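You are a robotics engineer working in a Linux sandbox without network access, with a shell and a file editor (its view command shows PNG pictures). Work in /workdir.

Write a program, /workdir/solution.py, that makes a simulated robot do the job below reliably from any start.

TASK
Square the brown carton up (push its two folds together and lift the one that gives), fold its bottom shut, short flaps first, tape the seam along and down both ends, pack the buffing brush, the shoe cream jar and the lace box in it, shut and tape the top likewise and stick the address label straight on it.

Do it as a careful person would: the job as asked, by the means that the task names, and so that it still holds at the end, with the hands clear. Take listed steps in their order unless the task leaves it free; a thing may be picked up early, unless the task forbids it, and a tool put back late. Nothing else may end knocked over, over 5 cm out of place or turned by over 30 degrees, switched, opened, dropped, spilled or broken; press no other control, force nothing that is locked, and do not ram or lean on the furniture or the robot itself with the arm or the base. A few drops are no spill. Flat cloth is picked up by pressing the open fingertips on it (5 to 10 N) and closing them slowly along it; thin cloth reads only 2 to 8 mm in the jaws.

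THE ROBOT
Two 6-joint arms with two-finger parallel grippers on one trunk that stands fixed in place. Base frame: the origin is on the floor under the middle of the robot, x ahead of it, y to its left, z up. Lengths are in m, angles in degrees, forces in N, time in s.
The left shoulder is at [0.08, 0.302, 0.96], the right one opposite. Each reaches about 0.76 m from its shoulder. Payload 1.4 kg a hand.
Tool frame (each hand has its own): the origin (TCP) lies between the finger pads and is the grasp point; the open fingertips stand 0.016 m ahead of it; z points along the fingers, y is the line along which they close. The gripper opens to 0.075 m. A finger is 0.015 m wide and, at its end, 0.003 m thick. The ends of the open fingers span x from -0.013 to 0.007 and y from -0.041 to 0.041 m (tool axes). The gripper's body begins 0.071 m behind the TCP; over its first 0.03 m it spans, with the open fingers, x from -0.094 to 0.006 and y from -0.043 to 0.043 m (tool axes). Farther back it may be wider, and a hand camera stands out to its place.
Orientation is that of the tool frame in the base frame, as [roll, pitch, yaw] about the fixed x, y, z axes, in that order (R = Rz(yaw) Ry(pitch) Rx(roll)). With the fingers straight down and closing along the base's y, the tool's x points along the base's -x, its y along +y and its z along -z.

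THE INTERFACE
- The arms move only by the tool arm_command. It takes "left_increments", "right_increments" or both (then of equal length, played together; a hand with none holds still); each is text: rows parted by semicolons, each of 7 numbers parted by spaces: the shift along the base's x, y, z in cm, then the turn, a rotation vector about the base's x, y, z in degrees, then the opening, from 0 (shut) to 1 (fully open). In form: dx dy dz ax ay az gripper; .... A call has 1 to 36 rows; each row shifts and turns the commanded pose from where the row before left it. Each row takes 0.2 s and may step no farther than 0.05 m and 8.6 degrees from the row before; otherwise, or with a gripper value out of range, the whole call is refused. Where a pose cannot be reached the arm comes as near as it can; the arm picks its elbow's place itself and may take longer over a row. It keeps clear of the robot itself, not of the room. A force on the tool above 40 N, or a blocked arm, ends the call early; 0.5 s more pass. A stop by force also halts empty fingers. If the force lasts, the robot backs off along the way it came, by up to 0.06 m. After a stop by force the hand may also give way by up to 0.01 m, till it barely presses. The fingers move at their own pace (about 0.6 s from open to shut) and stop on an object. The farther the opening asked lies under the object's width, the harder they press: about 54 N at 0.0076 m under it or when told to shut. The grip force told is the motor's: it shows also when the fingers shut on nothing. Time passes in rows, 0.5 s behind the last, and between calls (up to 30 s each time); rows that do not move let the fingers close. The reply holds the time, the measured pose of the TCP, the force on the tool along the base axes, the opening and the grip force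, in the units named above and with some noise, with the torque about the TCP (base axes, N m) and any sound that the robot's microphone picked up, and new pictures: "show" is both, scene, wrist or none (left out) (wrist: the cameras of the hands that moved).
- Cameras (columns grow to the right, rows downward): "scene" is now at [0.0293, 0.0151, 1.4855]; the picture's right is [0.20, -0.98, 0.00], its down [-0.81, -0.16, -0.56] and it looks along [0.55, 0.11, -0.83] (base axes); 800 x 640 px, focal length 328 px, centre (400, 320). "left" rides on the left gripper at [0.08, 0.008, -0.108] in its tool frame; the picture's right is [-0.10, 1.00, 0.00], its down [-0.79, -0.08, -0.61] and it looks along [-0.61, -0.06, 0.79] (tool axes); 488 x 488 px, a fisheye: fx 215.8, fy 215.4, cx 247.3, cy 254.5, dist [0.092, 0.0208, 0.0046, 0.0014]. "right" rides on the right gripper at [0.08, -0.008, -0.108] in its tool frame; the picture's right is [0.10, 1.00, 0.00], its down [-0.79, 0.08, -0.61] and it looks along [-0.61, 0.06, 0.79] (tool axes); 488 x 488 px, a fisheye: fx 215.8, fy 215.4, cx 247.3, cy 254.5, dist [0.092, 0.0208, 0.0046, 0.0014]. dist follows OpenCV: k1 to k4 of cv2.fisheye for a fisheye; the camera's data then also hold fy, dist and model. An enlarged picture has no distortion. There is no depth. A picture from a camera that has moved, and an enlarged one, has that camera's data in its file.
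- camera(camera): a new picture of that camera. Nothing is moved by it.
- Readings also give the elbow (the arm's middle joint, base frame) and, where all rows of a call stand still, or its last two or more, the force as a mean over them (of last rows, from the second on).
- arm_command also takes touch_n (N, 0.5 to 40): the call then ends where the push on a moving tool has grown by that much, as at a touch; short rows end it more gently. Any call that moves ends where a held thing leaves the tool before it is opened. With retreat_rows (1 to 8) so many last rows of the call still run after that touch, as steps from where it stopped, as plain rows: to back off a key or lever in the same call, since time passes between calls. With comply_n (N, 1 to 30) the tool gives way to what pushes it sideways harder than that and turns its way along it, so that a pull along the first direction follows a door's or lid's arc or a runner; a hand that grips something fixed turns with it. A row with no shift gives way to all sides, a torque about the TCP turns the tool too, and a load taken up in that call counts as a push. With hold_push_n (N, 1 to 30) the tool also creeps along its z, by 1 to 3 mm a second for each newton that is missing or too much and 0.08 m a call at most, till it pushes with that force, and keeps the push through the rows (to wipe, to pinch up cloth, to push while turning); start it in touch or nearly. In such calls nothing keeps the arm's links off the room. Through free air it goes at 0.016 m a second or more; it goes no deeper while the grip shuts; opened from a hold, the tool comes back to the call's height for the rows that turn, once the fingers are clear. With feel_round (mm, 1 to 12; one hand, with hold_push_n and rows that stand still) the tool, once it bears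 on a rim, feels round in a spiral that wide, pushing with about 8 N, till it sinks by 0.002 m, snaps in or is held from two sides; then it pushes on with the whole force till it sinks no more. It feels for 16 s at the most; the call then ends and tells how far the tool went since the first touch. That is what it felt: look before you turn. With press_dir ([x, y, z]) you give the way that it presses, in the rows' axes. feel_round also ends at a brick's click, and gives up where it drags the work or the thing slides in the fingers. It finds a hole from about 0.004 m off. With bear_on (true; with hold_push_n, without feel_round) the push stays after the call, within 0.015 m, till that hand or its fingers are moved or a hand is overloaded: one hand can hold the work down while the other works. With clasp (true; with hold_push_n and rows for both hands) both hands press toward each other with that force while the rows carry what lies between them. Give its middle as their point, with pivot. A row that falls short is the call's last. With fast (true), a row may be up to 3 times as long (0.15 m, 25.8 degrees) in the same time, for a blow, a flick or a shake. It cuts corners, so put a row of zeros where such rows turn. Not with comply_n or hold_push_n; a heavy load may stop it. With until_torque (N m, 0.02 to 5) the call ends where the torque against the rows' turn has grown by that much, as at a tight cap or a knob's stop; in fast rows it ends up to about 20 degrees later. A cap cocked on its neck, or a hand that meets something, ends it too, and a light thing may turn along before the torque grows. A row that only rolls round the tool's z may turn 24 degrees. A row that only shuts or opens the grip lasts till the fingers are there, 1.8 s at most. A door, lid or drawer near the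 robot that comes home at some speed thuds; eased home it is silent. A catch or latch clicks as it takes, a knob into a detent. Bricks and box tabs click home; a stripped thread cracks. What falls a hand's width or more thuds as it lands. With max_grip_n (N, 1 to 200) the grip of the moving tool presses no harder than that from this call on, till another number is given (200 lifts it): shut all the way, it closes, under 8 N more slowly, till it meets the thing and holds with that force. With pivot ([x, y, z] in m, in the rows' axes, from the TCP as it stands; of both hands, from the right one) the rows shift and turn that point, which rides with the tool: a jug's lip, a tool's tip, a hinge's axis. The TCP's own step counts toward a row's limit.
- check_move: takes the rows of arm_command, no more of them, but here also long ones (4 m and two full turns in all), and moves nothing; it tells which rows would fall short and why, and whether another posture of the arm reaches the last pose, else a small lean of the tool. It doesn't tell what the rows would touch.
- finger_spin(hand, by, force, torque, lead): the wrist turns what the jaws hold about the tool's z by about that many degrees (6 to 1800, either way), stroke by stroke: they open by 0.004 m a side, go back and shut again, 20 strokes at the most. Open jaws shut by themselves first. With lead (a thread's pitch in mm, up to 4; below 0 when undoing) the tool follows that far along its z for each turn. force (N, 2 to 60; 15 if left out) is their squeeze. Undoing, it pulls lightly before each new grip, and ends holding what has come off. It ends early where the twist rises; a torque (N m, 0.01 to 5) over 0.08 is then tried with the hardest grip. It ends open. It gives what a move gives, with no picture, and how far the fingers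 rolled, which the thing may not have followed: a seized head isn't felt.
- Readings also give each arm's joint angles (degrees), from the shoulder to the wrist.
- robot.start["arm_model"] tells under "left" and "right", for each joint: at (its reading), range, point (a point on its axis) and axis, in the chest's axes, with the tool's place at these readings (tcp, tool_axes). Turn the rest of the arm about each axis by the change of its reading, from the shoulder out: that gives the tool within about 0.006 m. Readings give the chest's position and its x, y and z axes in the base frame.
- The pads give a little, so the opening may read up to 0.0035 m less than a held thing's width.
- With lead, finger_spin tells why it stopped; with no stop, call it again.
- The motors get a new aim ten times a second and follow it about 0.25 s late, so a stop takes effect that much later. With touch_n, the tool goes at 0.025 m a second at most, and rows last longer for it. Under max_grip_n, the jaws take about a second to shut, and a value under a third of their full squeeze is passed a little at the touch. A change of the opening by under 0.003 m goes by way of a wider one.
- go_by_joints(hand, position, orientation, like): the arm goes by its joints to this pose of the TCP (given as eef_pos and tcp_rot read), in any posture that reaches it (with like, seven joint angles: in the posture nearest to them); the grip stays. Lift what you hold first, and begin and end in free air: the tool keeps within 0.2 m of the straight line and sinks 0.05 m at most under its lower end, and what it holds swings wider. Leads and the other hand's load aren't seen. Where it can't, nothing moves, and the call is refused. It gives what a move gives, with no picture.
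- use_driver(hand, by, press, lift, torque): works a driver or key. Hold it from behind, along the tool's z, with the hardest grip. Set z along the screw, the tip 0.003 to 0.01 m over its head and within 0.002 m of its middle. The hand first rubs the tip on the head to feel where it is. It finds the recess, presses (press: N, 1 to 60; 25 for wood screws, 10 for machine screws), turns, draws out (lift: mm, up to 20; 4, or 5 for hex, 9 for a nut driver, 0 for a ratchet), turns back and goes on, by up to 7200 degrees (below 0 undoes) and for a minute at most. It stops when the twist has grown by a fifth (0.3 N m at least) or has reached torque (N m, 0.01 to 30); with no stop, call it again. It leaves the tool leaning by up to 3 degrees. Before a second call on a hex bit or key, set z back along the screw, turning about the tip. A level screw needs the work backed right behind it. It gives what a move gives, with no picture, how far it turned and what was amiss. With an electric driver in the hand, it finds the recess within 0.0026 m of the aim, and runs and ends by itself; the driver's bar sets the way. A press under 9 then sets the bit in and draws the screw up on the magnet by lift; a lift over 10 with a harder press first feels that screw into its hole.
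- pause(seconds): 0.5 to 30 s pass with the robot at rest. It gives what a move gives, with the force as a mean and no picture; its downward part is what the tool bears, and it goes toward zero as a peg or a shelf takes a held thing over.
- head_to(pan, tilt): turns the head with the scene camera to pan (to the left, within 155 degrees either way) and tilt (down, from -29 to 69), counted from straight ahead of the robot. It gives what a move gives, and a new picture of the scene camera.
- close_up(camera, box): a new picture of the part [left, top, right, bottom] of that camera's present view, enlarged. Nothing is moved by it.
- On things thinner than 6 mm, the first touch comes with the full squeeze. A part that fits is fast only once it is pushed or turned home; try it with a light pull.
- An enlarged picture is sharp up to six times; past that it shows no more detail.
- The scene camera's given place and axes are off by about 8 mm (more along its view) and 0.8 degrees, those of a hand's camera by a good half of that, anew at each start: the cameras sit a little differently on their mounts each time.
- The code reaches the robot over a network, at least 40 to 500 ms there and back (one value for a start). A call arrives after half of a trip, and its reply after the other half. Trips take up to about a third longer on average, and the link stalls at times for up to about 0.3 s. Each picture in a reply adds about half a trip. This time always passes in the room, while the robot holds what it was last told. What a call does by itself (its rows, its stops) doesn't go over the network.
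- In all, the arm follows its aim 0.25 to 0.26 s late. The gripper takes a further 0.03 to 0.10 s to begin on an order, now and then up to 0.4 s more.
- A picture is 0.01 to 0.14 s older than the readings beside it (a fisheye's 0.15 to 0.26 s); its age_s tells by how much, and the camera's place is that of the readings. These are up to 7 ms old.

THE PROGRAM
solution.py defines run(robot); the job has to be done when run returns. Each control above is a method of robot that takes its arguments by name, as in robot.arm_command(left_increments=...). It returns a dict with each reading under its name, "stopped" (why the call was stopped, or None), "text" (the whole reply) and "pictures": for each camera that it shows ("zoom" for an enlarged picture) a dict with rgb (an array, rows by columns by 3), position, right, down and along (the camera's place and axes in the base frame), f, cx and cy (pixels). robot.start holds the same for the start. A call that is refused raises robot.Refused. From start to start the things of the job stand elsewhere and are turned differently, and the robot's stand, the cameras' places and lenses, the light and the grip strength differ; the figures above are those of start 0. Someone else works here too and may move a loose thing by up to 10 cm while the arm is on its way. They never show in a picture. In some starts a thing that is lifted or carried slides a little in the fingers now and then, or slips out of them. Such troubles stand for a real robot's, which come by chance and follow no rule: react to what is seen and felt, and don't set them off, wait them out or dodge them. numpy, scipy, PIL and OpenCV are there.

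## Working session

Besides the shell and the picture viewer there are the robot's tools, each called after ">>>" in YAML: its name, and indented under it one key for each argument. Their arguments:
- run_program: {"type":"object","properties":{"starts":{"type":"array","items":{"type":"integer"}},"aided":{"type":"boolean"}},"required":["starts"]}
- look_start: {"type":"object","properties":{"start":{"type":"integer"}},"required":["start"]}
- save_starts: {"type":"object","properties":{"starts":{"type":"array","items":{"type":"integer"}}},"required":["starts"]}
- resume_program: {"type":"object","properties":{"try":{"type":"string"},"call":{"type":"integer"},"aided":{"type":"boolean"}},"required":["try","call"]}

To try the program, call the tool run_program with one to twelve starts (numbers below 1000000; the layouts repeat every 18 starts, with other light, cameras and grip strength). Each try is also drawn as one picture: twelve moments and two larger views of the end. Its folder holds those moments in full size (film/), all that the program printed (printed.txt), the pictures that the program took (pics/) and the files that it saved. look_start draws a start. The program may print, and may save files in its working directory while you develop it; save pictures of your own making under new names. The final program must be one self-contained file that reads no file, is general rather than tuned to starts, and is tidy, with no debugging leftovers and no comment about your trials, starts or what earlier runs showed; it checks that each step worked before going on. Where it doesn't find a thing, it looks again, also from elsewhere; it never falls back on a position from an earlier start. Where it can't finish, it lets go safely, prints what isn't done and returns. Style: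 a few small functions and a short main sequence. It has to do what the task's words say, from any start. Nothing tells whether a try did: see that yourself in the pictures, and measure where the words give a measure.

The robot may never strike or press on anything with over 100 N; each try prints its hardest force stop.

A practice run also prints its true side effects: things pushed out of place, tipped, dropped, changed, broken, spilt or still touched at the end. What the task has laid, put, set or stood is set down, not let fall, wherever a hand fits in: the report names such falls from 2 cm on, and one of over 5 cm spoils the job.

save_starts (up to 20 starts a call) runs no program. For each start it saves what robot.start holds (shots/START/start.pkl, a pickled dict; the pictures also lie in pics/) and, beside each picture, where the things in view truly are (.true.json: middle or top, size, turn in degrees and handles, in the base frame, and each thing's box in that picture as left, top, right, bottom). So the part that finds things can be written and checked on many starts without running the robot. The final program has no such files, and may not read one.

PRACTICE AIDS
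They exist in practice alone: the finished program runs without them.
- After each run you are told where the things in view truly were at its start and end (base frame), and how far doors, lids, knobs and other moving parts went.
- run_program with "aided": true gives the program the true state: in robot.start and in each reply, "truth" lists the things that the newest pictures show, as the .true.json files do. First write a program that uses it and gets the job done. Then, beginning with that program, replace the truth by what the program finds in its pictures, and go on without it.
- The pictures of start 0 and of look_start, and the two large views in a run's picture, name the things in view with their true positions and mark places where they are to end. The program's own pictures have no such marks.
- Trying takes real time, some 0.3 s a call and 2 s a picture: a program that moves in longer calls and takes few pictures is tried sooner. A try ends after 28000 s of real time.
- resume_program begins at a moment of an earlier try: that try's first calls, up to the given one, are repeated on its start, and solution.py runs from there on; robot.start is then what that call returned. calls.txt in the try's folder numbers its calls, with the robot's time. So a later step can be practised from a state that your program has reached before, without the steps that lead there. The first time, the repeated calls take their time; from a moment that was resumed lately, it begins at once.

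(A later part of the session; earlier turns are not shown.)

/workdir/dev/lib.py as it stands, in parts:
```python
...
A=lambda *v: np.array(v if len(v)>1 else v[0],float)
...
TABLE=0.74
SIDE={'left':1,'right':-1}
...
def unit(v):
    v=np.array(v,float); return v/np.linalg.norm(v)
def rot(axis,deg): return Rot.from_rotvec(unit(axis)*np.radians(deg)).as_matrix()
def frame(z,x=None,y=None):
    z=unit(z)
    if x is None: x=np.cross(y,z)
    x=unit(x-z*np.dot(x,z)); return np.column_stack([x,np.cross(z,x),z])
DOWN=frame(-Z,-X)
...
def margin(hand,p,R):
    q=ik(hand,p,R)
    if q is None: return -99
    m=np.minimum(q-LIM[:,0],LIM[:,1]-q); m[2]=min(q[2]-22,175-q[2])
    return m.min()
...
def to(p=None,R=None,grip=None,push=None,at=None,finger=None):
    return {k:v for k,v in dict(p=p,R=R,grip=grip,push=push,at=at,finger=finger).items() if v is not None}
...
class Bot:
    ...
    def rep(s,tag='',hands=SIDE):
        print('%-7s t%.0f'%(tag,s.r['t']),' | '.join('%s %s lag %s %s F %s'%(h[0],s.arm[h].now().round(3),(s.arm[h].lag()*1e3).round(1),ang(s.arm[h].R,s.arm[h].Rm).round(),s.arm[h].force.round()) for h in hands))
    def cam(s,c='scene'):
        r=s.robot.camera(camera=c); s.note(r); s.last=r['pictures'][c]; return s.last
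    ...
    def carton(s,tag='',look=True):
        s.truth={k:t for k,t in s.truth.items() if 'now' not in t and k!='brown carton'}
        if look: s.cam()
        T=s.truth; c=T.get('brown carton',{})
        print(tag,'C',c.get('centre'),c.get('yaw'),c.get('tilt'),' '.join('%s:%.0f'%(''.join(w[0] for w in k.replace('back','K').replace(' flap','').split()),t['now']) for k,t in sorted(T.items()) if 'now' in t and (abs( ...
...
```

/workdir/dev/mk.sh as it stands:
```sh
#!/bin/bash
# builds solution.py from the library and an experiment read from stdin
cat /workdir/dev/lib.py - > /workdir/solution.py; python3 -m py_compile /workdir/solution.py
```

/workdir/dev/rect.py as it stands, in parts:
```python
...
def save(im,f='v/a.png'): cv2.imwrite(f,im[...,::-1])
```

>>> resume_program:
  try: "023_start14"
  call: 31
  aided: true

```text
start 14: the program crashed; ended at 61 s after 2 calls; force stops 0; side effects: none; picture: runs/024_start14/film.png
truly, at the start (base frame, m): buffing brush middle [0.392, 0.166, 0.757], turned -3.0 degrees; brown carton inside top [0.372, -0.023, 0.818], turned -85.0 degrees; shoe cream jar middle [0.402, -0.534, 0.76], turned -166.0 degrees; lace box middle [0.396, 0.291, 0.752], turned 132.0 degrees; address label middle [0.518, 0.237, 0.815], turned -98.0 degrees; brown carton back bottom flap middle [0.341, -0.176, 0.751], turned to 0.0 degrees (shut 90.0, open 0.0); brown carton front bottom flap middle [0.328, -0.027, 0.742], turned to 0.0 degrees (shut 90.0, open 0.0); brown carton left bottom flap middle [0.329, 0.009, 0.748], turned to 0.0 degrees (shut 90.0, open 0.0); brown carton back wall middle [0.429, -0.169, 0.751], turned to 178.0 degrees (shut 90.0, open 0.0); brown carton left wall middle [0.413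, 0.016, 0.748], turned to 2.0 degrees (shut 90.0, open 0.0); brown carton back top flap middle [0.518, -0.161, 0.751], turned to 0.0 degrees (shut 90.0, open 0.0); brown carton front top flap middle [0.505, -0.012, 0.742], turned to 0.0 degrees (shut 90.0, open 0.0); brown carton left top flap middle [0.498, 0.023, 0.748], turned to 0.0 degrees (shut 90.0, open 0.0); label feeder middle [0.543, 0.233, 0.777], turned -98.0 degrees; red tape gun middle [0.556, -0.381, 0.769], turned 8.0 degrees; leaflet middle [0.736, -0.05, 0.873], turned -89.0 degrees
truly, at the end (base frame, m): brown carton middle [0.41, -0.008, 0.742], turned -87.0 degrees; buffing brush middle [0.361, 0.435, 0.757], turned -6.0 degrees; brown carton inside top [0.366, -0.01, 0.818], turned -87.0 degrees; shoe cream jar middle [0.402, -0.534, 0.76], turned -166.0 degrees; lace box middle [0.396, 0.291, 0.752], turned 132.0 degrees; address label middle [0.519, 0.241, 0.815], turned -100.0 degrees; brown carton right bottom flap middle [0.333, -0.173, 0.798], turned to -0.0 degrees (shut 90.0, open 0.0); brown carton back bottom flap middle [0.326, -0.112, 0.857], turned to -0.0 degrees (shut 90.0, open 0.0); brown carton right wall middle [0.418, -0.17, 0.798], turned to 47.9 degrees (shut 90.0, open 0.0); brown carton back wall middle [0.415, -0.108, 0.857], turned to 132.1 degrees (shut 90.0, open 0.0); brown carton left bottom flap middle [0.323, 0.049, 0.801], turned to -0.1 degrees (shut 90.0, open 0.0); brown carton left wall middle [0.408, 0.053, 0.801], turned to 47.9 degrees (shut 90.0, open 0.0); label feeder middle [0.544, 0.237, 0.777], turned -100.0 degrees; brown carton back top flap middle [0.504, -0.104, 0.857], turned to -0.0 degrees (shut 90.0, open 0.0); red tape gun middle [0.556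, -0.381, 0.769], turned 8.0 degrees; brown carton left top flap middle [0.493, 0.056, 0.8], turned to 1.2 degrees (shut 90.0, open 0.0)
truly, parts that move: brown carton back bottom flap turns from 90 (shut) to 0 (open) degrees: 0 at the start, 0 to 0 on the way, -0 at the end; brown carton front bottom flap turns from 90 (shut) to 0 (open) degrees: 0 at the start, 0 to 0.5 on the way, 0.3 at the end; brown carton left bottom flap turns from 90 (shut) to 0 (open) degrees: 0 at the start, -0.1 to 0 on the way, -0.1 at the end; brown carton back wall turns from 90 (shut) to 0 (open) degrees: 178 at the start, 73.7 to 178 on the way, 132.1 at the end; brown carton left wall turns from 90 (shut) to 0 (open) degrees: 2 at the start, 2 to 106.3 on the way, 47.9 at the end; brown carton back top flap turns from 90 (shut) to 0 (open) degrees: 0 at the start, 0 to 0 on the way, -0 at the end; brown carton front top flap turns from 90 (shut) to 0 (open) degrees: 0 at the start, 0 to 0 on the way, 0 at the end; brown carton left top flap turns from 90 (shut) to 0 (open) degrees: 0 at the start, 0 to 6.4 on the way, 1.2 at the end
lying C [0.41, -0.008, 0.742] -87.0 0 Kw:132 lt:1 lw:48
[-86, -57, 4, 35, 47, 7, 26]
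!! limit right [ 64.2453 -60.1315 181.0732 -12.5715 131.1943 -57.1674] [ 0.267  -0.1872  0.94  ]
!! limit right [ 66.4049 -50.8837 188.4296 -35.9652 127.2289 -69.368 ] [ 0.2636 -0.1709  0.939 ]
Traceback (most recent call last):
  File "solution.py", line 192, in run
    stand(b,(0.37,-0.06))
    ~~~~~^^^^^^^^^^^^^^^^
  File "solution.py", line 174, in stand
    b.go(right=[to(best[0][0]+Z*0.08-l*0.03,best[0][1],0.7,at=(0,0,0)),to(*best[0]),to(*best[1])],w=60); b.go(right=to(grip=0)); print('gap',R.gap)
    ~~~~^^^^^^^^^^^^^^^^^^^^^^^^^^^^^^^^^^^^^^^^^^^^^^^^^^^^^^^^^^^^^^^^^^^^^^^^^^^^^^^^^^^^^^^^^^^^^^^
  File "solution.py", line 108, in go
    rows[h].append(a.row())
                   ~~~~~^^
  File "solution.py", line 78, in row
    if q is None: raise RuntimeError('%s out of reach %s'%(s.hand,s.p))
                  ^^^^^^^^^^^^^^^^^^^^^^^^^^^^^^^^^^^^^^^^^^^^^^^^^^^^^
RuntimeError: right out of reach [ 0.2603 -0.1546  0.938 ]
```

```bash
cd /workdir; cat > /tmp/d.py <<'E'
import sys; sys.path.insert(0,'dev')
from lib import *
def path(g,a,l,p0,psi,sg,spot):
    R0=frame(rot(Z,psi)@a,y=sg*Z); out=[(g-rot(l,p0)@R0[:,2]*0.05,rot(l,p0)@R0),(g,rot(l,p0)@R0)]; end=A(*spot,TABLE+0.24)+a*0.055
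    for phi,h in ((p0,0.17),(55,0.26),(80,0.28),(98,0.275)):
        t=(phi-p0)/(98-p0); p=g+(end-g)*t; p[2]=TABLE+h; out.append((p,rot(l,phi)@R0))
    return out+[(end,rot(l,92)@R0)]
for p0 in(25,35,45):
  for psi in(0,20,40):
    for sg in(1,-1):
        out=''
        for xc in(0.39,0.44,0.49):
            for yc in(-0.1,0.03):
                g=A(xc-0.11,yc-0.02,0.857); P=path(g,X,Y,p0,psi,sg,(0.36,yc)); m=[margin('right',*w) for w in P]; out+=' %4d@%d'%(min(m),np.argmin(m))
        print(p0,psi,sg,out)
E
python3 /tmp/d.py
```

```text
25 0 1   -39@0  -99@5  -14@5  -99@5  -14@5  -99@5
25 0 -1   -99@5  -99@4  -99@5  -99@4  -99@5  -99@4
25 20 1   -99@0  -10@3  -12@0   -8@4   -2@0   -7@4
25 20 -1    -7@5  -99@5   -7@5  -99@5   -7@5  -99@5
25 40 1   -96@0  -10@0  -10@0   -7@5    5@0   -7@5
25 40 -1   -99@0    8@0  -12@0   11@0   -2@0   13@5
35 0 1   -33@0  -99@5  -14@5  -99@5  -14@5  -99@5
35 0 -1   -99@5  -99@4  -99@5  -99@4  -99@5  -99@4
35 20 1    -8@0  -15@0   -3@0   -8@4    1@5   -7@4
35 20 -1    -7@5  -99@5   -7@5  -99@5   -7@5  -99@5
35 40 1   -12@0   -7@4   -1@0   -7@5    9@0   -7@5
35 40 -1    -9@0   11@0   -4@0   13@5    3@0   13@5
45 0 1   -27@0  -99@5  -14@5  -99@5  -14@5  -99@5
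45 0 -1   -99@5  -99@4  -99@5  -99@4  -99@5  -99@4
45 20 1     0@1  -18@0    1@5  -10@0    1@5   -7@4
45 20 -1    -7@5  -99@5   -7@5  -99@5   -7@5  -99@5
45 40 1    -4@0   -8@4    5@0   -7@5   15@5   -7@5
45 40 -1    -1@0   13@5    4@0   13@5    8@5   13@5
```

```bash
cd /workdir; cat > dev/st.py <<'E'
def stand(b,spot):
    b.carton('lying'); f=b.truth['back bottom flap']; l=-unit(A(f['axis'])*A(1,1,0)); a=np.cross(l,Z)
    g=A(f['centre'])-a*0.026+l*0.04; end=A(*spot,TABLE+0.242)+a*0.055-l*0.01
    def path(h,p0,psi,sg):
        R0=frame(rot(Z,-SIDE[h]*psi)@a,y=sg*Z); R=rot(l,p0)@R0; out=[(g-R[:,2]*0.05,R),(g,R)]
        for phi,z in ((p0,0.17),(55,0.26),(80,0.28),(98,0.275)):
            p=g+(end-g)*(phi-p0)/(98-p0); p[2]=TABLE+z; out.append((p,rot(l,phi)@R0))
        return min(margin(h,*w) for w in out),h,out+[(end,rot(l,92)@R0)],(p0,psi,sg)
    m,h,P,k=max((path(h,p0,psi,sg) for h in SIDE for p0 in(30,40) for psi in(30,45) for sg in(1,-1)),key=lambda t:t[0]); print(m,h,k); arm=b.arm[h]
    go=lambda *w,**kw: b.go(**{h:list(w)},**kw)
    go(to(P[0][0]+Z*0.06,P[0][1],0.7,at=(0,0,0)),to(*P[0]),to(*P[1]),w=60); b.cam(h); go(to(arm.p+Z*0.02,grip=0),v=0.04); print('gap',arm.gap); b.carton('grip')
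    go(*[to(*w) for w in P[2:4]],v=0.12); b.carton('mid')
    go(*[to(*w) for w in P[4:6]],v=0.12); b.carton('hang')
    go(to(*P[6]),v=0.05); b.carton('down'); b.rep()
    go(to(grip=0.6)); go(to(arm.p-arm.R[:,2]*0.06)); go(to(A(0.27,SIDE[h]*0.3,1.02),DOWN)); b.carton('stands')
def shear(b,over):
    T=b.truth; fl=T['left bottom flap']; th=T['left wall']['now']
    w=unit(A(fl['axis'])*A(1,1,0)); w*=np.sign(w[0])
    c={'left':A(fl['centre']),'right':A(T['right bottom flap']['centre'])}; print(c,w)
    R0=frame(-Z,-w); P={h:A(*c[h][:2],TABLE+0.24) for h in SIDE}
    print([round(margin(h,P[h]+Z*z,rot(Z,t-th)@R0)) for h in SIDE for t,z in((th,0.04),(th,0),(over,0))])
    b.go(**{h:[to(P[h]+Z*0.04,R0,0.6,at=(-0.003,0,0)),to(P[h])] for h in SIDE},w=60); b.go(to(grip=0),to(grip=0)); b.rep('gripped')
    for t in (90,over):
        b.go(**{h:to(R=rot(Z,t-th)@R0) for h in SIDE}); b.carton('at %d'%t); b.rep(); print(b.r['left_wrist_torque'],b.r['right_wrist_torque'])
    b.go(**{h:to(R=rot(Z,90-th)@R0) for h in SIDE}); b.rep(); b.go(to(grip=0.8),to(grip=0.8)); b.go(**{h:to(P[h]+Z*0.04) for h in SIDE}); b.carton('after')
E
(cat dev/st.py; cat <<'E'
def run(robot):
    b=Bot(robot)
    b.go([to(b.L.p+A(0,0.01,0.06)),to(A(0.3,0.3,0.95),DOWN,1)],[to(b.R.p+A(-0.05,-0.1,0.02)),to(A(0.3,-0.35,0.95),DOWN,1)])
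    stand(b,(0.34,-0.03))
    shear(b,135)
E
) | dev/mk.sh
```

```text
(no output)
```

>>> resume_program:
  try: "023_start14"
  call: 31
  aided: true

```text
start 14: the program crashed; ended at 84 s after 16 calls; force stops 0; side effects: none; picture: runs/025_start14/film.png
truly, at the start (base frame, m): buffing brush middle [0.392, 0.166, 0.757], turned -3.0 degrees; brown carton inside top [0.372, -0.023, 0.818], turned -85.0 degrees; shoe cream jar middle [0.402, -0.534, 0.76], turned -166.0 degrees; lace box middle [0.396, 0.291, 0.752], turned 132.0 degrees; address label middle [0.518, 0.237, 0.815], turned -98.0 degrees; brown carton back bottom flap middle [0.341, -0.176, 0.751], turned to 0.0 degrees (shut 90.0, open 0.0); brown carton front bottom flap middle [0.328, -0.027, 0.742], turned to 0.0 degrees (shut 90.0, open 0.0); brown carton left bottom flap middle [0.329, 0.009, 0.748], turned to 0.0 degrees (shut 90.0, open 0.0); brown carton back wall middle [0.429, -0.169, 0.751], turned to 178.0 degrees (shut 90.0, open 0.0); brown carton left wall middle [0.413, 0.016, 0.748], turned to 2.0 degrees (shut 90.0, open 0.0); brown carton back top flap middle [0.518, -0.161, 0.751], turned to 0.0 degrees (shut 90.0, open 0.0); brown carton front top flap middle [0.505, -0.012, 0.742], turned to 0.0 degrees (shut 90.0, open 0.0); brown carton left top flap middle [0.498, 0.023, 0.748], turned to 0.0 degrees (shut 90.0, open 0.0); label feeder middle [0.543, 0.233, 0.777], turned -98.0 degrees; red tape gun middle [0.556, -0.381, 0.769], turned 8.0 degrees; leaflet middle [0.736, -0.05, 0.873], turned -89.0 degrees
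truly, at the end (base frame, m): brown carton middle [0.38, 0.051, 0.866], turned -91.0 degrees; buffing brush middle [0.361, 0.435, 0.757], turned -6.0 degrees; brown carton inside top [0.457, 0.05, 0.911], turned -91.0 degrees; shoe cream jar middle [0.402, -0.534, 0.76], turned -166.0 degrees; lace box middle [0.396, 0.291, 0.752], turned 132.0 degrees; address label middle [0.519, 0.241, 0.815], turned -100.0 degrees; brown carton right bottom flap middle [0.422, -0.121, 0.951], turned to -1.3 degrees (shut 90.0, open 0.0); brown carton left bottom flap middle [0.428, 0.101, 0.951], turned to 0.5 degrees (shut 90.0, open 0.0); brown carton right wall middle [0.423, -0.121, 0.866], turned to 36.2 degrees (shut 90.0, open 0.0); brown carton front bottom flap middle [0.38, 0.051, 0.955], turned to -0.5 degrees (shut 90.0, open 0.0); brown carton left wall middle [0.429, 0.101, 0.866], turned to 36.2 degrees (shut 90.0, open 0.0); brown carton right top flap middle [0.423, -0.12, 0.782], turned to 1.3 degrees (shut 90.0, open 0.0); brown carton back bottom flap middle [0.473, -0.071, 0.955], turned to -3.3 degrees (shut 90.0, open 0.0); red tape gun middle [0.556, -0.381, 0.769], turned 8.0 degrees; brown carton left top flap middle [0.429, 0.102, 0.782], turned to -1.4 degrees (shut 90.0, open 0.0); brown carton back wall middle [0.471, -0.071, 0.866], turned to 143.8 degrees (shut 90.0, open 0.0)
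truly, parts that move: brown carton back bottom flap turns from 90 (shut) to 0 (open) degrees: 0 at the start, -16 to 3 on the way, -3.3 at the end; brown carton front bottom flap turns from 90 (shut) to 0 (open) degrees: 0 at the start, -0.5 to 0.4 on the way, -0.5 at the end; brown carton left bottom flap turns from 90 (shut) to 0 (open) degrees: 0 at the start, -0.1 to 0.5 on the way, 0.5 at the end; brown carton back wall turns from 90 (shut) to 0 (open) degrees: 178 at the start, 132.1 to 178 on the way, 143.8 at the end; brown carton left wall turns from 90 (shut) to 0 (open) degrees: 2 at the start, 2 to 47.9 on the way, 36.2 at the end; brown carton back top flap turns from 90 (shut) to 0 (open) degrees: 0 at the start, -0.6 to 0 on the way, -0.6 at the end; brown carton front top flap turns from 90 (shut) to 0 (open) degrees: 0 at the start, 0 to 2.8 on the way, 1.7 at the end; brown carton left top flap turns from 90 (shut) to 0 (open) degrees: 0 at the start, -1.6 to 1.2 on the way, -1.4 at the end
lying C [0.41, -0.008, 0.742] -87.0 0 Kw:132 lt:1 lw:48 rw:48
25.508819216981237 left (40, 45, 1)
gap 0.0027
grip C None None None Kb:-16 Kw:170 lt:-2 lw:10 rt:1 rw:10
mid C [0.348, 0.014, 0.825] -91.0 41 Kb:-10 Kw:147 lt:-1 lw:33 rt:1 rw:33
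hang C [0.347, 0.047, 0.868] -90.0 83 Kb:-10 Kw:159 ft:2 lw:21 rt:1 rw:21
down C [0.358, 0.044, 0.866] -90.0 89 Kb:3 Kw:161 ft:3 lw:19 rb:-2 rt:1 rw:19
        t76 l [ 0.395 -0.046  0.987] lag [ 0.1  7.7 -5.3] [ 2.  4. -2.] F [ 5. -3.  8.] | r [ 0.3   -0.351  0.955] lag [ 0.1  1.1 -5.2] [-1.  1. -0.] F [3. 0. 0.]
stands C [0.38, 0.051, 0.866] -91.0 90 Kb:-3 Kw:144 lt:-1 lw:36 rb:-1 rt:1 rw:36
{'left': array([0.428, 0.101, 0.951]), 'right': array([ 0.422, -0.121,  0.951])} [ 0.5822 -0.8131  0.    ]
[-99, -10, -1, -9, 3, -5]
!! limit left [22.0819 21.9726 69.251  89.1763 90.4    -9.5812] [0.3616 0.1863 1.02  ]
!! limit left [ 25.5173  30.3764  56.9219  93.1017  90.4    -13.9166] [0.3837 0.1579 1.02  ]
!! limit left [ 28.4295  41.5481  38.546  100.3058  90.4    -18.7751] [0.4059 0.1294 1.02  ]
!! limit right [17.5861 28.9181 61.4985 89.9834 90.4    64.2908] [ 0.405  -0.1537  1.01  ]
Traceback (most recent call last):
  File "solution.py", line 194, in run
    shear(b,135)
    ~~~~~^^^^^^^
  File "solution.py", line 186, in shear
    b.go(**{h:[to(P[h]+Z*0.04,R0,0.6,at=(-0.003,0,0)),to(P[h])] for h in SIDE},w=60); b.go(to(grip=0),to(grip=0)); b.rep('gripped')
    ~~~~^^^^^^^^^^^^^^^^^^^^^^^^^^^^^^^^^^^^^^^^^^^^^^^^^^^^^^^^^^^^^^^^^^^^^^^^^^^^
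  File "solution.py", line 108, in go
    rows[h].append(a.row())
                   ~~~~~^^
  File "solution.py", line 78, in row
    if q is None: raise RuntimeError('%s out of reach %s'%(s.hand,s.p))
                  ^^^^^^^^^^^^^^^^^^^^^^^^^^^^^^^^^^^^^^^^^^^^^^^^^^^^^
RuntimeError: left out of reach [0.428 0.101 1.02 ]
```

```bash
cd /workdir; cat > dev/mont.py <<'E'
import sys,glob,re
from PIL import Image,ImageDraw
# mont.py RUN pattern cols width [from] [to]; scene pictures are cropped to the work area
run=sorted(glob.glob('/workdir/runs/%s*'%sys.argv[1]))[-1] if sys.argv[1]!='-' else sorted(glob.glob('/workdir/runs/*'),key=lambda s:int(s.split('/')[-1].split('_')[0]))[-1]
fs=sorted((f for f in glob.glob(run+'/pics/*.png') if re.search(sys.argv[2],f.split('/')[-1])),key=lambda f:int(f.split('/')[-1].split('_')[0]))
cols=int(sys.argv[3]);w=int(sys.argv[4])
a=int(sys.argv[5]) if len(sys.argv)>5 else 0; b=int(sys.argv[6]) if len(sys.argv)>6 else None
fs=fs[a:b]
ims=[Image.open(f).convert('RGB') for f in fs]; ims=[i.crop((200,130,600,450)) if 'scene' in f else i for i,f in zip(ims,fs)]
ims=[i.resize((w,i.height*w//i.width),Image.LANCZOS) for i in ims]
h=max(i.height for i in ims)
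M=Image.new('RGB',(cols*w,h*((len(ims)+cols-1)//cols)))
for i,(im,f) in enumerate(zip(ims,fs)):
    ImageDraw.Draw(im).text((3,3),f.split('/')[-1][:-4],fill=(255,255,0)); M.paste(im,((i%cols)*w,(i//cols)*h))
M.save('/workdir/v/m.png'); print(run,len(fs),M.size)
E
python3 dev/mont.py - 'scene' 4 340 -8
```

```text
/workdir/runs/025_start14 6 (1360, 544)
```

View /workdir/v/m.png

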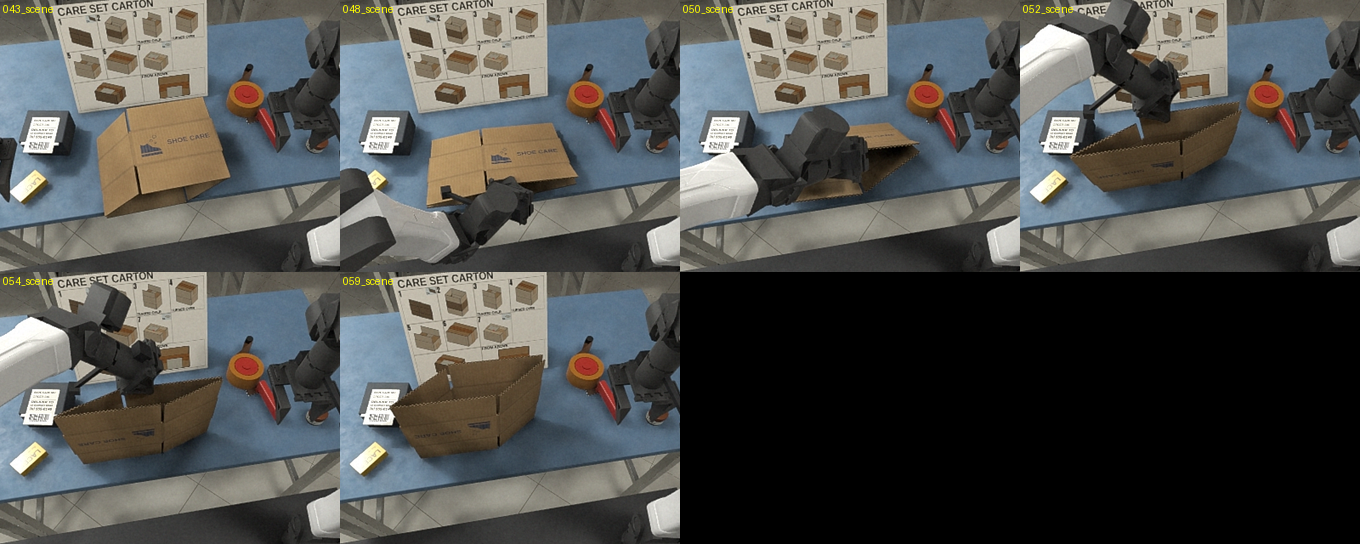

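```bash
cd /workdir; ls; ls dev runs; cat dev/lib.py
```

```text
__pycache__
dev
pics
runs
shots
solution.py
start0
v
dev:
kin0.py
lay.py
lay2.py
lib.py
lib_old.py
mk.sh
mont.py
rect.py
sq.py
st.py

runs:
002_start8
003_start8
004_start8
005_start8
006_start8
007_start8
008_start8
009_start8
010_start8
011_start8
012_start8
013_start8
014_start14
015_start14
016_start14
017_start14
018_start14
019_start4
020_start14
021_start14
022_start103
022_start14
023_start14
024_start14
025_start14
import numpy as np, cv2
from scipy.spatial.transform import Rotation as Rot
np.set_printoptions(precision=4,suppress=True,linewidth=170)
A=lambda *v: np.array(v if len(v)>1 else v[0],float)
X,Y,Z=np.eye(3)
TABLE=0.74
SIDE={'left':1,'right':-1}
LIM=np.array([[-148,173],[-88,118],[2,175],[-88,88],[2,178],[-118,118.]])
def unit(v):
    v=np.array(v,float); return v/np.linalg.norm(v)
def rot(axis,deg): return Rot.from_rotvec(unit(axis)*np.radians(deg)).as_matrix()
def frame(z,x=None,y=None):
    z=unit(z)
    if x is None: x=np.cross(y,z)
    x=unit(x-z*np.dot(x,z)); return np.column_stack([x,np.cross(z,x),z])
DOWN=frame(-Z,-X)
def ik(hand,p,R):
    s=SIDE[hand]
    w=p-0.1663*R[:,2]-0.044*R[:,0]-A(0.06,0.3*s,0.96)
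    az=np.arctan2(w[1],w[0]); e=A(np.cos(az),np.sin(az),0); n=np.cross(Z,e)
    z=R[:,2]; pitch=np.arctan2(-z[2],z@e); yaw=np.arcsin(np.clip(z@n,-1,1))
    r=w@e-0.02-0.074*np.cos(pitch); h=w[2]+0.074*np.sin(pitch)
    a,b=0.264,np.hypot(0.245,0.06); d=np.hypot(r,h)
    c=(d*d-a*a-b*b)/(2*a*b)
    if abs(c)>1: return None
    bend=np.arccos(c)
    j2=np.arctan2(r,h)-np.arctan2(b*np.sin(bend),a+b*np.cos(bend))
    j4=bend+np.arctan2(0.06,0.245)
    j5=pitch-j2-(j4-np.pi/2)
    down=-(np.sin(pitch)*e+np.cos(pitch)*Z)
    roll=np.arctan2(np.cross(down,R[:,0])@z,down@R[:,0])
    return np.degrees([-s*az,j2,j4,j5,np.pi/2+s*yaw,-s*roll])
def margin(hand,p,R):
    q=ik(hand,p,R)
    if q is None: return -99
    m=np.minimum(q-LIM[:,0],LIM[:,1]-q); m[2]=min(q[2]-22,175-q[2])
    return m.min()
def fk(hand,q):
    s=SIDE[hand]; j1,j2,j4,j5,j6,j7=np.radians(q)
    e=A(np.cos(j1),-s*np.sin(j1),0); n=np.cross(Z,e); up=lambda t: np.sin(t)*e+np.cos(t)*Z
    ahead=up(j2+j4+j5); yaw=s*(j6-np.pi/2)
    w=A(0.06,0.3*s,0.96)+0.02*e+0.264*up(j2)+0.245*up(j2+j4)+0.06*up(j2+j4-np.pi/2)+0.074*ahead
    z=np.cos(yaw)*ahead+np.sin(yaw)*n; x=rot(z,-s*q[5])@up(j2+j4+j5+np.pi/2)
    return w+0.1663*z+0.044*x,frame(z,x)
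def jac(hand,q,at=None):
    """6x6 per radian, for the point 'at' in the tool frame"""
    at=np.zeros(3) if at is None else at
    p,R=fk(hand,q); J=[]
    for d in np.eye(6)*0.01:
        p1,R1=fk(hand,q+d); J.append(np.r_[p1+R1@at-p-R@at,np.radians(ang(R1,R))]/np.radians(0.01))
    return np.array(J).T
def pose_of(r,h): return A(r[h+'_eef_pos']),Rot.from_euler('xyz',r[h+'_tcp_rot'],degrees=True).as_matrix()
def ang(R1,R2): return np.degrees(Rot.from_matrix(R1@R2.T).as_rotvec())
STIFF=A(80,80,80,10,10,10); FRICTION=A(0.25,0.55,0.6,0.45,0.4,0.33)
TIP=A(-0.003,0,0.016)
def turn(R0,R1,t): return Rot.from_rotvec(np.radians(ang(R1,R0))*t).as_matrix()@R0
def to(p=None,R=None,grip=None,push=None,at=None,finger=None):
    return {k:v for k,v in dict(p=p,R=R,grip=grip,push=push,at=at,finger=finger).items() if v is not None}
class Arm:
    def __init__(s,hand,r):
        s.hand=hand; s.at=np.zeros(3); s.finger=0; s.load=None
        s.grip=0 if r[hand+'_grip_force']>5 else min(1,r[hand+'_finger_gap']/0.075)
        s.read(r); s.rest()
    def read(s,r):
        s.tcp,s.Rm=pose_of(r,s.hand); s.force=A(r[s.hand+'_ft_force']); s.gap=r[s.hand+'_finger_gap']
    def rest(s):
        s.cmd=(s.tcp,s.Rm); s.R=s.Rm; s.p=s.now(); s.push=np.zeros(3); s.bias=np.zeros(6); s.way=np.zeros(6); s.q=ik(s.hand,s.tcp,s.Rm)
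    def point(s): return s.at+Y*s.finger*0.0375*s.grip
    def now(s): return s.tcp+s.Rm@s.point()
    def lag(s): return s.p-s.now()
    def use(s,at=None,finger=None):
        old=s.point()
        if at is not None: s.at=A(at); s.finger=0
        if finger is not None: s.finger=finger
        s.p=s.p+s.R@(s.point()-old)
    def row(s):
        q=ik(s.hand,s.p-s.R@s.point(),s.R)
        if q is None: raise RuntimeError('%s out of reach %s'%(s.hand,s.p))
        s.way=np.where(abs(q-s.q)>0.03,np.sign(q-s.q),s.way); s.q=q
        tau=jac(s.hand,q,s.point())[:3].T@s.push if s.push.any() else 0
        if s.load is not None: tau=tau+jac(s.hand,q,s.load[1])[2]*s.load[0]
        qc=q+s.bias+s.way*FRICTION+np.degrees(tau/STIFF)
        if (qc<LIM[:,0]).any() or (qc>LIM[:,1]).any(): print('!! limit',s.hand,qc,s.p)
        return (*fk(s.hand,np.clip(qc,LIM[:,0]+0.3,LIM[:,1]-0.3)),s.grip)
class Bot:
    def __init__(s,robot):
        s.robot=robot; s.r=robot.start; s.truth={}
        if 'left_eef_pos' not in s.r: s.r=robot.pause(seconds=0.5)
        s.arm={h:Arm(h,s.r) for h in SIDE}; s.L,s.R=s.arm['left'],s.arm['right']; s.note(robot.start)
    def note(s,r):
        for t in r.get('truth',[]) or []: s.truth[t['name'].replace('brown carton ','')]=t
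    def go(s,left=None,right=None,v=0.2,w=40,**kw):
        paths={h:([p] if isinstance(p,dict) else p) for h,p in (('left',left),('right',right)) if p is not None}
        rows={h:[] for h in paths}
        for i in range(max(map(len,paths.values()))):
            legs={}; n=1
            for h,path in paths.items():
                a=s.arm[h]; wp=path[i] if i<len(path) else {}
                a.use(wp.get('at'),wp.get('finger'))
                old=dict(p=a.p,R=a.R,grip=a.grip,push=a.push); new={k:wp.get(k,x) for k,x in old.items()}; new['push']=new['push']*np.ones(3)
                legs[h]=old,new
                n=max(n,np.linalg.norm(new['p']-old['p'])/(0.2*v),np.linalg.norm(ang(new['R'],old['R']))/(0.2*w),np.linalg.norm(new['push']-old['push'])/3,abs(new['grip']-old['grip'])*6*abs(a.finger))
            n=int(np.ceil(n-1e-6))
            for t in np.arange(1,n+1)/n:
                for h,(old,new) in legs.items():
                    a=s.arm[h]; a.R=turn(old['R'],new['R'],t)
                    a.p,a.grip,a.push=(old[k]+(new[k]-old[k])*t for k in('p','grip','push'))
                    rows[h].append(a.row())
        return s.send(rows,**kw)
    def send(s,rows,**kw):
        text={h:[] for h in rows}
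        for poses in zip(*rows.values()):
            steps={h:np.r_[100*(p-s.arm[h].cmd[0]),ang(R,s.arm[h].cmd[1])] for h,(p,R,g) in zip(rows,poses)}
            n=int(max(max(np.linalg.norm(d[:3])/4.9,np.linalg.norm(d[3:])/8.5) for d in steps.values()))+1
            for h,(p,R,g) in zip(rows,poses):
                text[h]+=[' '.join('%.4f'%x for x in (*steps[h]/n,g))]*n; s.arm[h].cmd=(p,R)
        for i in range(0,len(next(iter(text.values()))),36):
            s.r=s.robot.arm_command(**{h+'_increments':';'.join(t[i:i+36]) for h,t in text.items()},**kw)
            for a in s.arm.values(): a.read(s.r)
            extra=[l for l in s.r['text'].split('\n') if not l.startswith(('t:','left_','right_','chest','head pan','left joints','right joints','stops so far'))]
            if extra: print('   >> t%.0f'%s.r['t'],str(extra)[:330])
            if s.r['stopped'] or 'out of reach' in s.r['text']:
                for a in s.arm.values(): a.rest()
                return False
        return True
    def settle(s,*hands,tol=0.0012,n=3):
        for _ in range(n):
            rows={}
            for h in hands:
                a=s.arm[h]
                if np.linalg.norm(a.lag())>tol:
                    e=a.q-ik(h,a.tcp,a.Rm); flip=(abs(e)>0.12)&(e*a.way<0)
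                    a.bias=a.bias+0.8*e+np.where(flip,0.6*a.way*FRICTION,0); a.way=np.where(flip,-a.way,a.way); rows[h]=[a.row()]
            if not rows: break
            s.send(rows)
    def rep(s,tag='',hands=SIDE):
        print('%-7s t%.0f'%(tag,s.r['t']),' | '.join('%s %s lag %s %s F %s'%(h[0],s.arm[h].now().round(3),(s.arm[h].lag()*1e3).round(1),ang(s.arm[h].R,s.arm[h].Rm).round(),s.arm[h].force.round()) for h in hands))
    def cam(s,c='scene'):
        r=s.robot.camera(camera=c); s.note(r); s.last=r['pictures'][c]; return s.last
    def zoom(s,c,P,half,pic=None):
        pic=pic or s.cam(c); u,v=project(pic,P); H,W=pic['rgb'].shape[:2]; hv=half*H/W
        u=np.clip(u,half,W-half); v=np.clip(v,hv,H-hv)
        r=s.robot.close_up(camera=c,box=[int(u-half),int(v-hv),int(u+half),int(v+hv)]); s.note(r); return r['pictures']['zoom']
    def carton(s,tag='',look=True):
        s.truth={k:t for k,t in s.truth.items() if 'now' not in t and k!='brown carton'}
        if look: s.cam()
        T=s.truth; c=T.get('brown carton',{})
        print(tag,'C',c.get('centre'),c.get('yaw'),c.get('tilt'),' '.join('%s:%.0f'%(''.join(w[0] for w in k.replace('back','K').replace(' flap','').split()),t['now']) for k,t in sorted(T.items()) if 'now' in t and (abs(t['now'])>1 or 'wall' in k)))
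def project(pic,P):
    d=np.asarray(P,float)-pic['position']; x,y,z=d@pic['right'],d@pic['down'],d@pic['along']
    if 'dist' in pic:
        r=np.hypot(x,y)+1e-12; t=np.arctan2(r,z); k=pic['dist']; td=t*(1+k[0]*t**2+k[1]*t**4+k[2]*t**6+k[3]*t**8)
        return np.stack([pic['cx']+pic['f']*td*x/r,pic['cy']+pic['fy']*td*y/r],-1)
    return np.stack([pic['cx']+pic['f']*x/z,pic['cy']+pic['f']*y/z],-1)


def flat_frame(b):
    b.cam('scene'); w=b.truth['back wall']; a=-A(w['axis']); a[2]=0; a=unit(a); l=np.cross(Z,a); r=A(w['pivot']); r[2]=TABLE
    return r+l*0.37,r,a,l
def shift_thing(b,h,name,xy):
    t=b.truth[name]; c=A(t['centre']); yaw=(t['yaw']+90)%180-90
    p=A(c[0],c[1],TABLE+0.006); q=A(*xy,p[2])
    b.go(**{h:[to(p+Z*0.1,rot(Z,yaw)@DOWN,1,at=TIP),to(p+Z*0.04),to(p)]}); b.go(**{h:to(grip=0)})
    b.go(**{h:[to(p+Z*0.08),to(q+Z*0.08,DOWN),to(q)]}); b.go(**{h:to(grip=1)}); b.go(**{h:to(q+Z*0.12)})
```

```bash
cd /workdir; cat dev/sq.py dev/st.py dev/mk.sh dev/mont.py dev/rect.py; cat runs/025_start14/calls.txt | tail -30
```

```text
def crack(b,hR=0.0088,force=24,dx=-0.01):
    L,R=b.L,b.R; fl,fr,a,l=flat_frame(b); fl=fl+a*dx; fr=fr+a*dx
    RL,RR=rot(a,-38)@frame(-Z,-a),rot(a,20)@frame(-Z,-a)
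    pl,pr=fl+l*0.009,fr-l*0.012
    b.go([to(pl+Z*0.09,RL,1,at=TIP,finger=1),to(pl+Z*0.025)],[to(pr+Z*0.09,RR,1,at=TIP,finger=-1),to(pr+Z*0.02)]); b.rep('over'); b.settle('left','right',n=1); b.rep('settled')
    b.go(to(pl-Z*0.005),to(pr-Z*0.012),v=0.04); b.rep('down')
    z0=R.now()[2]; pl=L.now()
    b.go(to(pl,push=-Z*6),to(A(*pr[:2],z0+hR)),v=0.05); b.rep('hover'); b.settle('right',tol=0.0008); b.rep('hover')
    b.go(right=to(R.p+l*0.045),v=0.03); b.rep('touch')
    b.go(to(L.now(),push=-Z*6-l*(force-6)),to(R.now(),push=l*force)); b.rep('pushed')
    s0=np.linalg.norm(L.now()-R.now())
    b.go(right=to(R.now()+Z*0.045+l*0.006),v=0.03); b.rep('lifted')
    shrink=s0-np.linalg.norm(L.now()-R.now()); b.carton('shrink %.1f'%(shrink*1e3))
    return a,l,z0
def swing(b,a,l,z0,end=100):
    L,R=b.L,b.R; t=R.now(); th0=np.arcsin((t[2]-z0-0.0037)/0.15); O=t+0.15*(np.cos(th0)*l-np.sin(th0)*Z)
    def arc(th,inward,along):
        th=np.radians(th); e=-np.cos(th)*l+np.sin(th)*Z; tan=np.sin(th)*l+np.cos(th)*Z
        return to(O+0.15*e,push=-e*inward+tan*along)
    b.go(to(push=-Z*6-l*8),arc(27,14,3),v=0.05); b.carton('27')
    b.go(to(grip=0)); b.rep('closed')
    b.go([to(push=-Z*6-l*4)],[arc(40,8,3),arc(55,6,3)],v=0.06); b.carton('55')
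    b.go(right=[arc(70,4,3),arc(80,3,3),arc(90,3,3)],v=0.06); b.carton('90'); b.rep(); b.zoom('scene',O+Z*0.07+l*0.1,130,b.last)
    b.go(right=arc(end,3,3),v=0.06); b.carton('end'); b.rep()
    b.go(right=[arc(85,0,0),arc(70,-3,0),to(O-l*0.1+Z*0.2,push=0)],v=0.08); b.carton('free')
    return O
def stand(b,spot):
    b.carton('lying'); f=b.truth['back bottom flap']; l=-unit(A(f['axis'])*A(1,1,0)); a=np.cross(l,Z)
    g=A(f['centre'])-a*0.026+l*0.04; end=A(*spot,TABLE+0.242)+a*0.055-l*0.01
    def path(h,p0,psi,sg):
        R0=frame(rot(Z,-SIDE[h]*psi)@a,y=sg*Z); R=rot(l,p0)@R0; out=[(g-R[:,2]*0.05,R),(g,R)]
        for phi,z in ((p0,0.17),(55,0.26),(80,0.28),(98,0.275)):
            p=g+(end-g)*(phi-p0)/(98-p0); p[2]=TABLE+z; out.append((p,rot(l,phi)@R0))
        return min(margin(h,*w) for w in out),h,out+[(end,rot(l,92)@R0)],(p0,psi,sg)
    m,h,P,k=max((path(h,p0,psi,sg) for h in SIDE for p0 in(30,40) for psi in(30,45) for sg in(1,-1)),key=lambda t:t[0]); print(m,h,k); arm=b.arm[h]
    go=lambda *w,**kw: b.go(**{h:list(w)},**kw)
    go(to(P[0][0]+Z*0.06,P[0][1],0.7,at=(0,0,0)),to(*P[0]),to(*P[1]),w=60); b.cam(h); go(to(arm.p+Z*0.02,grip=0),v=0.04); print('gap',arm.gap); b.carton('grip')
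    go(*[to(*w) for w in P[2:4]],v=0.12); b.carton('mid')
    go(*[to(*w) for w in P[4:6]],v=0.12); b.carton('hang')
    go(to(*P[6]),v=0.05); b.carton('down'); b.rep()
    go(to(grip=0.6)); go(to(arm.p-arm.R[:,2]*0.06)); go(to(A(0.27,SIDE[h]*0.3,1.02),DOWN)); b.carton('stands')
def shear(b,over):
    T=b.truth; fl=T['left bottom flap']; th=T['left wall']['now']
    w=unit(A(fl['axis'])*A(1,1,0)); w*=np.sign(w[0])
    c={'left':A(fl['centre']),'right':A(T['right bottom flap']['centre'])}; print(c,w)
    R0=frame(-Z,-w); P={h:A(*c[h][:2],TABLE+0.24) for h in SIDE}
    print([round(margin(h,P[h]+Z*z,rot(Z,t-th)@R0)) for h in SIDE for t,z in((th,0.04),(th,0),(over,0))])
    b.go(**{h:[to(P[h]+Z*0.04,R0,0.6,at=(-0.003,0,0)),to(P[h])] for h in SIDE},w=60); b.go(to(grip=0),to(grip=0)); b.rep('gripped')
    for t in (90,over):
        b.go(**{h:to(R=rot(Z,t-th)@R0) for h in SIDE}); b.carton('at %d'%t); b.rep(); print(b.r['left_wrist_torque'],b.r['right_wrist_torque'])
    b.go(**{h:to(R=rot(Z,90-th)@R0) for h in SIDE}); b.rep(); b.go(to(grip=0.8),to(grip=0.8)); b.go(**{h:to(P[h]+Z*0.04) for h in SIDE}); b.carton('after')
#!/bin/bash
# builds solution.py from the library and an experiment read from stdin
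cat /workdir/dev/lib.py - > /workdir/solution.py; python3 -m py_compile /workdir/solution.py
import sys,glob,re
from PIL import Image,ImageDraw
# mont.py RUN pattern cols width [from] [to]; scene pictures are cropped to the work area
run=sorted(glob.glob('/workdir/runs/%s*'%sys.argv[1]))[-1] if sys.argv[1]!='-' else sorted(glob.glob('/workdir/runs/*'),key=lambda s:int(s.split('/')[-1].split('_')[0]))[-1]
fs=sorted((f for f in glob.glob(run+'/pics/*.png') if re.search(sys.argv[2],f.split('/')[-1])),key=lambda f:int(f.split('/')[-1].split('_')[0]))
cols=int(sys.argv[3]);w=int(sys.argv[4])
a=int(sys.argv[5]) if len(sys.argv)>5 else 0; b=int(sys.argv[6]) if len(sys.argv)>6 else None
fs=fs[a:b]
ims=[Image.open(f).convert('RGB') for f in fs]; ims=[i.crop((200,130,600,450)) if 'scene' in f else i for i,f in zip(ims,fs)]
ims=[i.resize((w,i.height*w//i.width),Image.LANCZOS) for i in ims]
h=max(i.height for i in ims)
M=Image.new('RGB',(cols*w,h*((len(ims)+cols-1)//cols)))
for i,(im,f) in enumerate(zip(ims,fs)):
    ImageDraw.Draw(im).text((3,3),f.split('/')[-1][:-4],fill=(255,255,0)); M.paste(im,((i%cols)*w,(i//cols)*h))
M.save('/workdir/v/m.png'); print(run,len(fs),M.size)
import sys,pickle,glob; sys.path.insert(0,'dev')
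from lib import *
def rectify(pic,o,ex,ey,w,h,res):
    """image with ex to the right, ey up; o at the centre"""
    u,v=np.meshgrid((np.arange(int(w/res))-w/res/2)*res,(h/res/2-np.arange(int(h/res)))*res)
    uv=project(pic,o+u[...,None]*ex+v[...,None]*ey).astype(np.float32)
    return cv2.remap(pic['rgb'],uv[...,0],uv[...,1],cv2.INTER_LINEAR)
def grid(im,res,step=0.02):
    im=im.copy();H,W=im.shape[:2]
    for k in range(-20,21):
        x=int(W/2+k*step/res);y=int(H/2-k*step/res)
        if 0<=x<W: im[::3,x]=255; cv2.putText(im,str(int(k*step*1000)),(x+1,10),0,0.35,(255,255,0))
        if 0<=y<H: im[y,::3]=255; cv2.putText(im,str(int(k*step*1000)),(0,y-1),0,0.35,(255,255,0))
    return im
def last_run(): return sorted(glob.glob('/workdir/runs/*'),key=lambda s:int(s.split('/')[-1].split('_')[0]))[-1]
def save(im,f='v/a.png'): cv2.imwrite(f,im[...,::-1])
18 31.3 s camera
19 33.1 s arm_command
20 33.5 s camera
21 35.7 s arm_command
22 38.0 s arm_command
23 38.4 s camera
24 41.5 s arm_command
25 41.8 s camera
26 42.4 s close_up
27 44.0 s arm_command
28 44.4 s camera
29 47.6 s arm_command
30 48.0 s camera
31 57.0 s pause
32 59.9 s arm_command
33 60.2 s camera
34 66.5 s arm_command
35 66.9 s camera
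36 68.5 s arm_command
37 68.8 s camera
38 71.1 s arm_command
39 71.5 s camera
40 74.1 s arm_command
41 74.5 s camera
42 76.3 s arm_command
43 76.7 s camera
44 78.1 s arm_command
45 79.4 s arm_command
46 82.8 s arm_command
47 83.2 s camera
```

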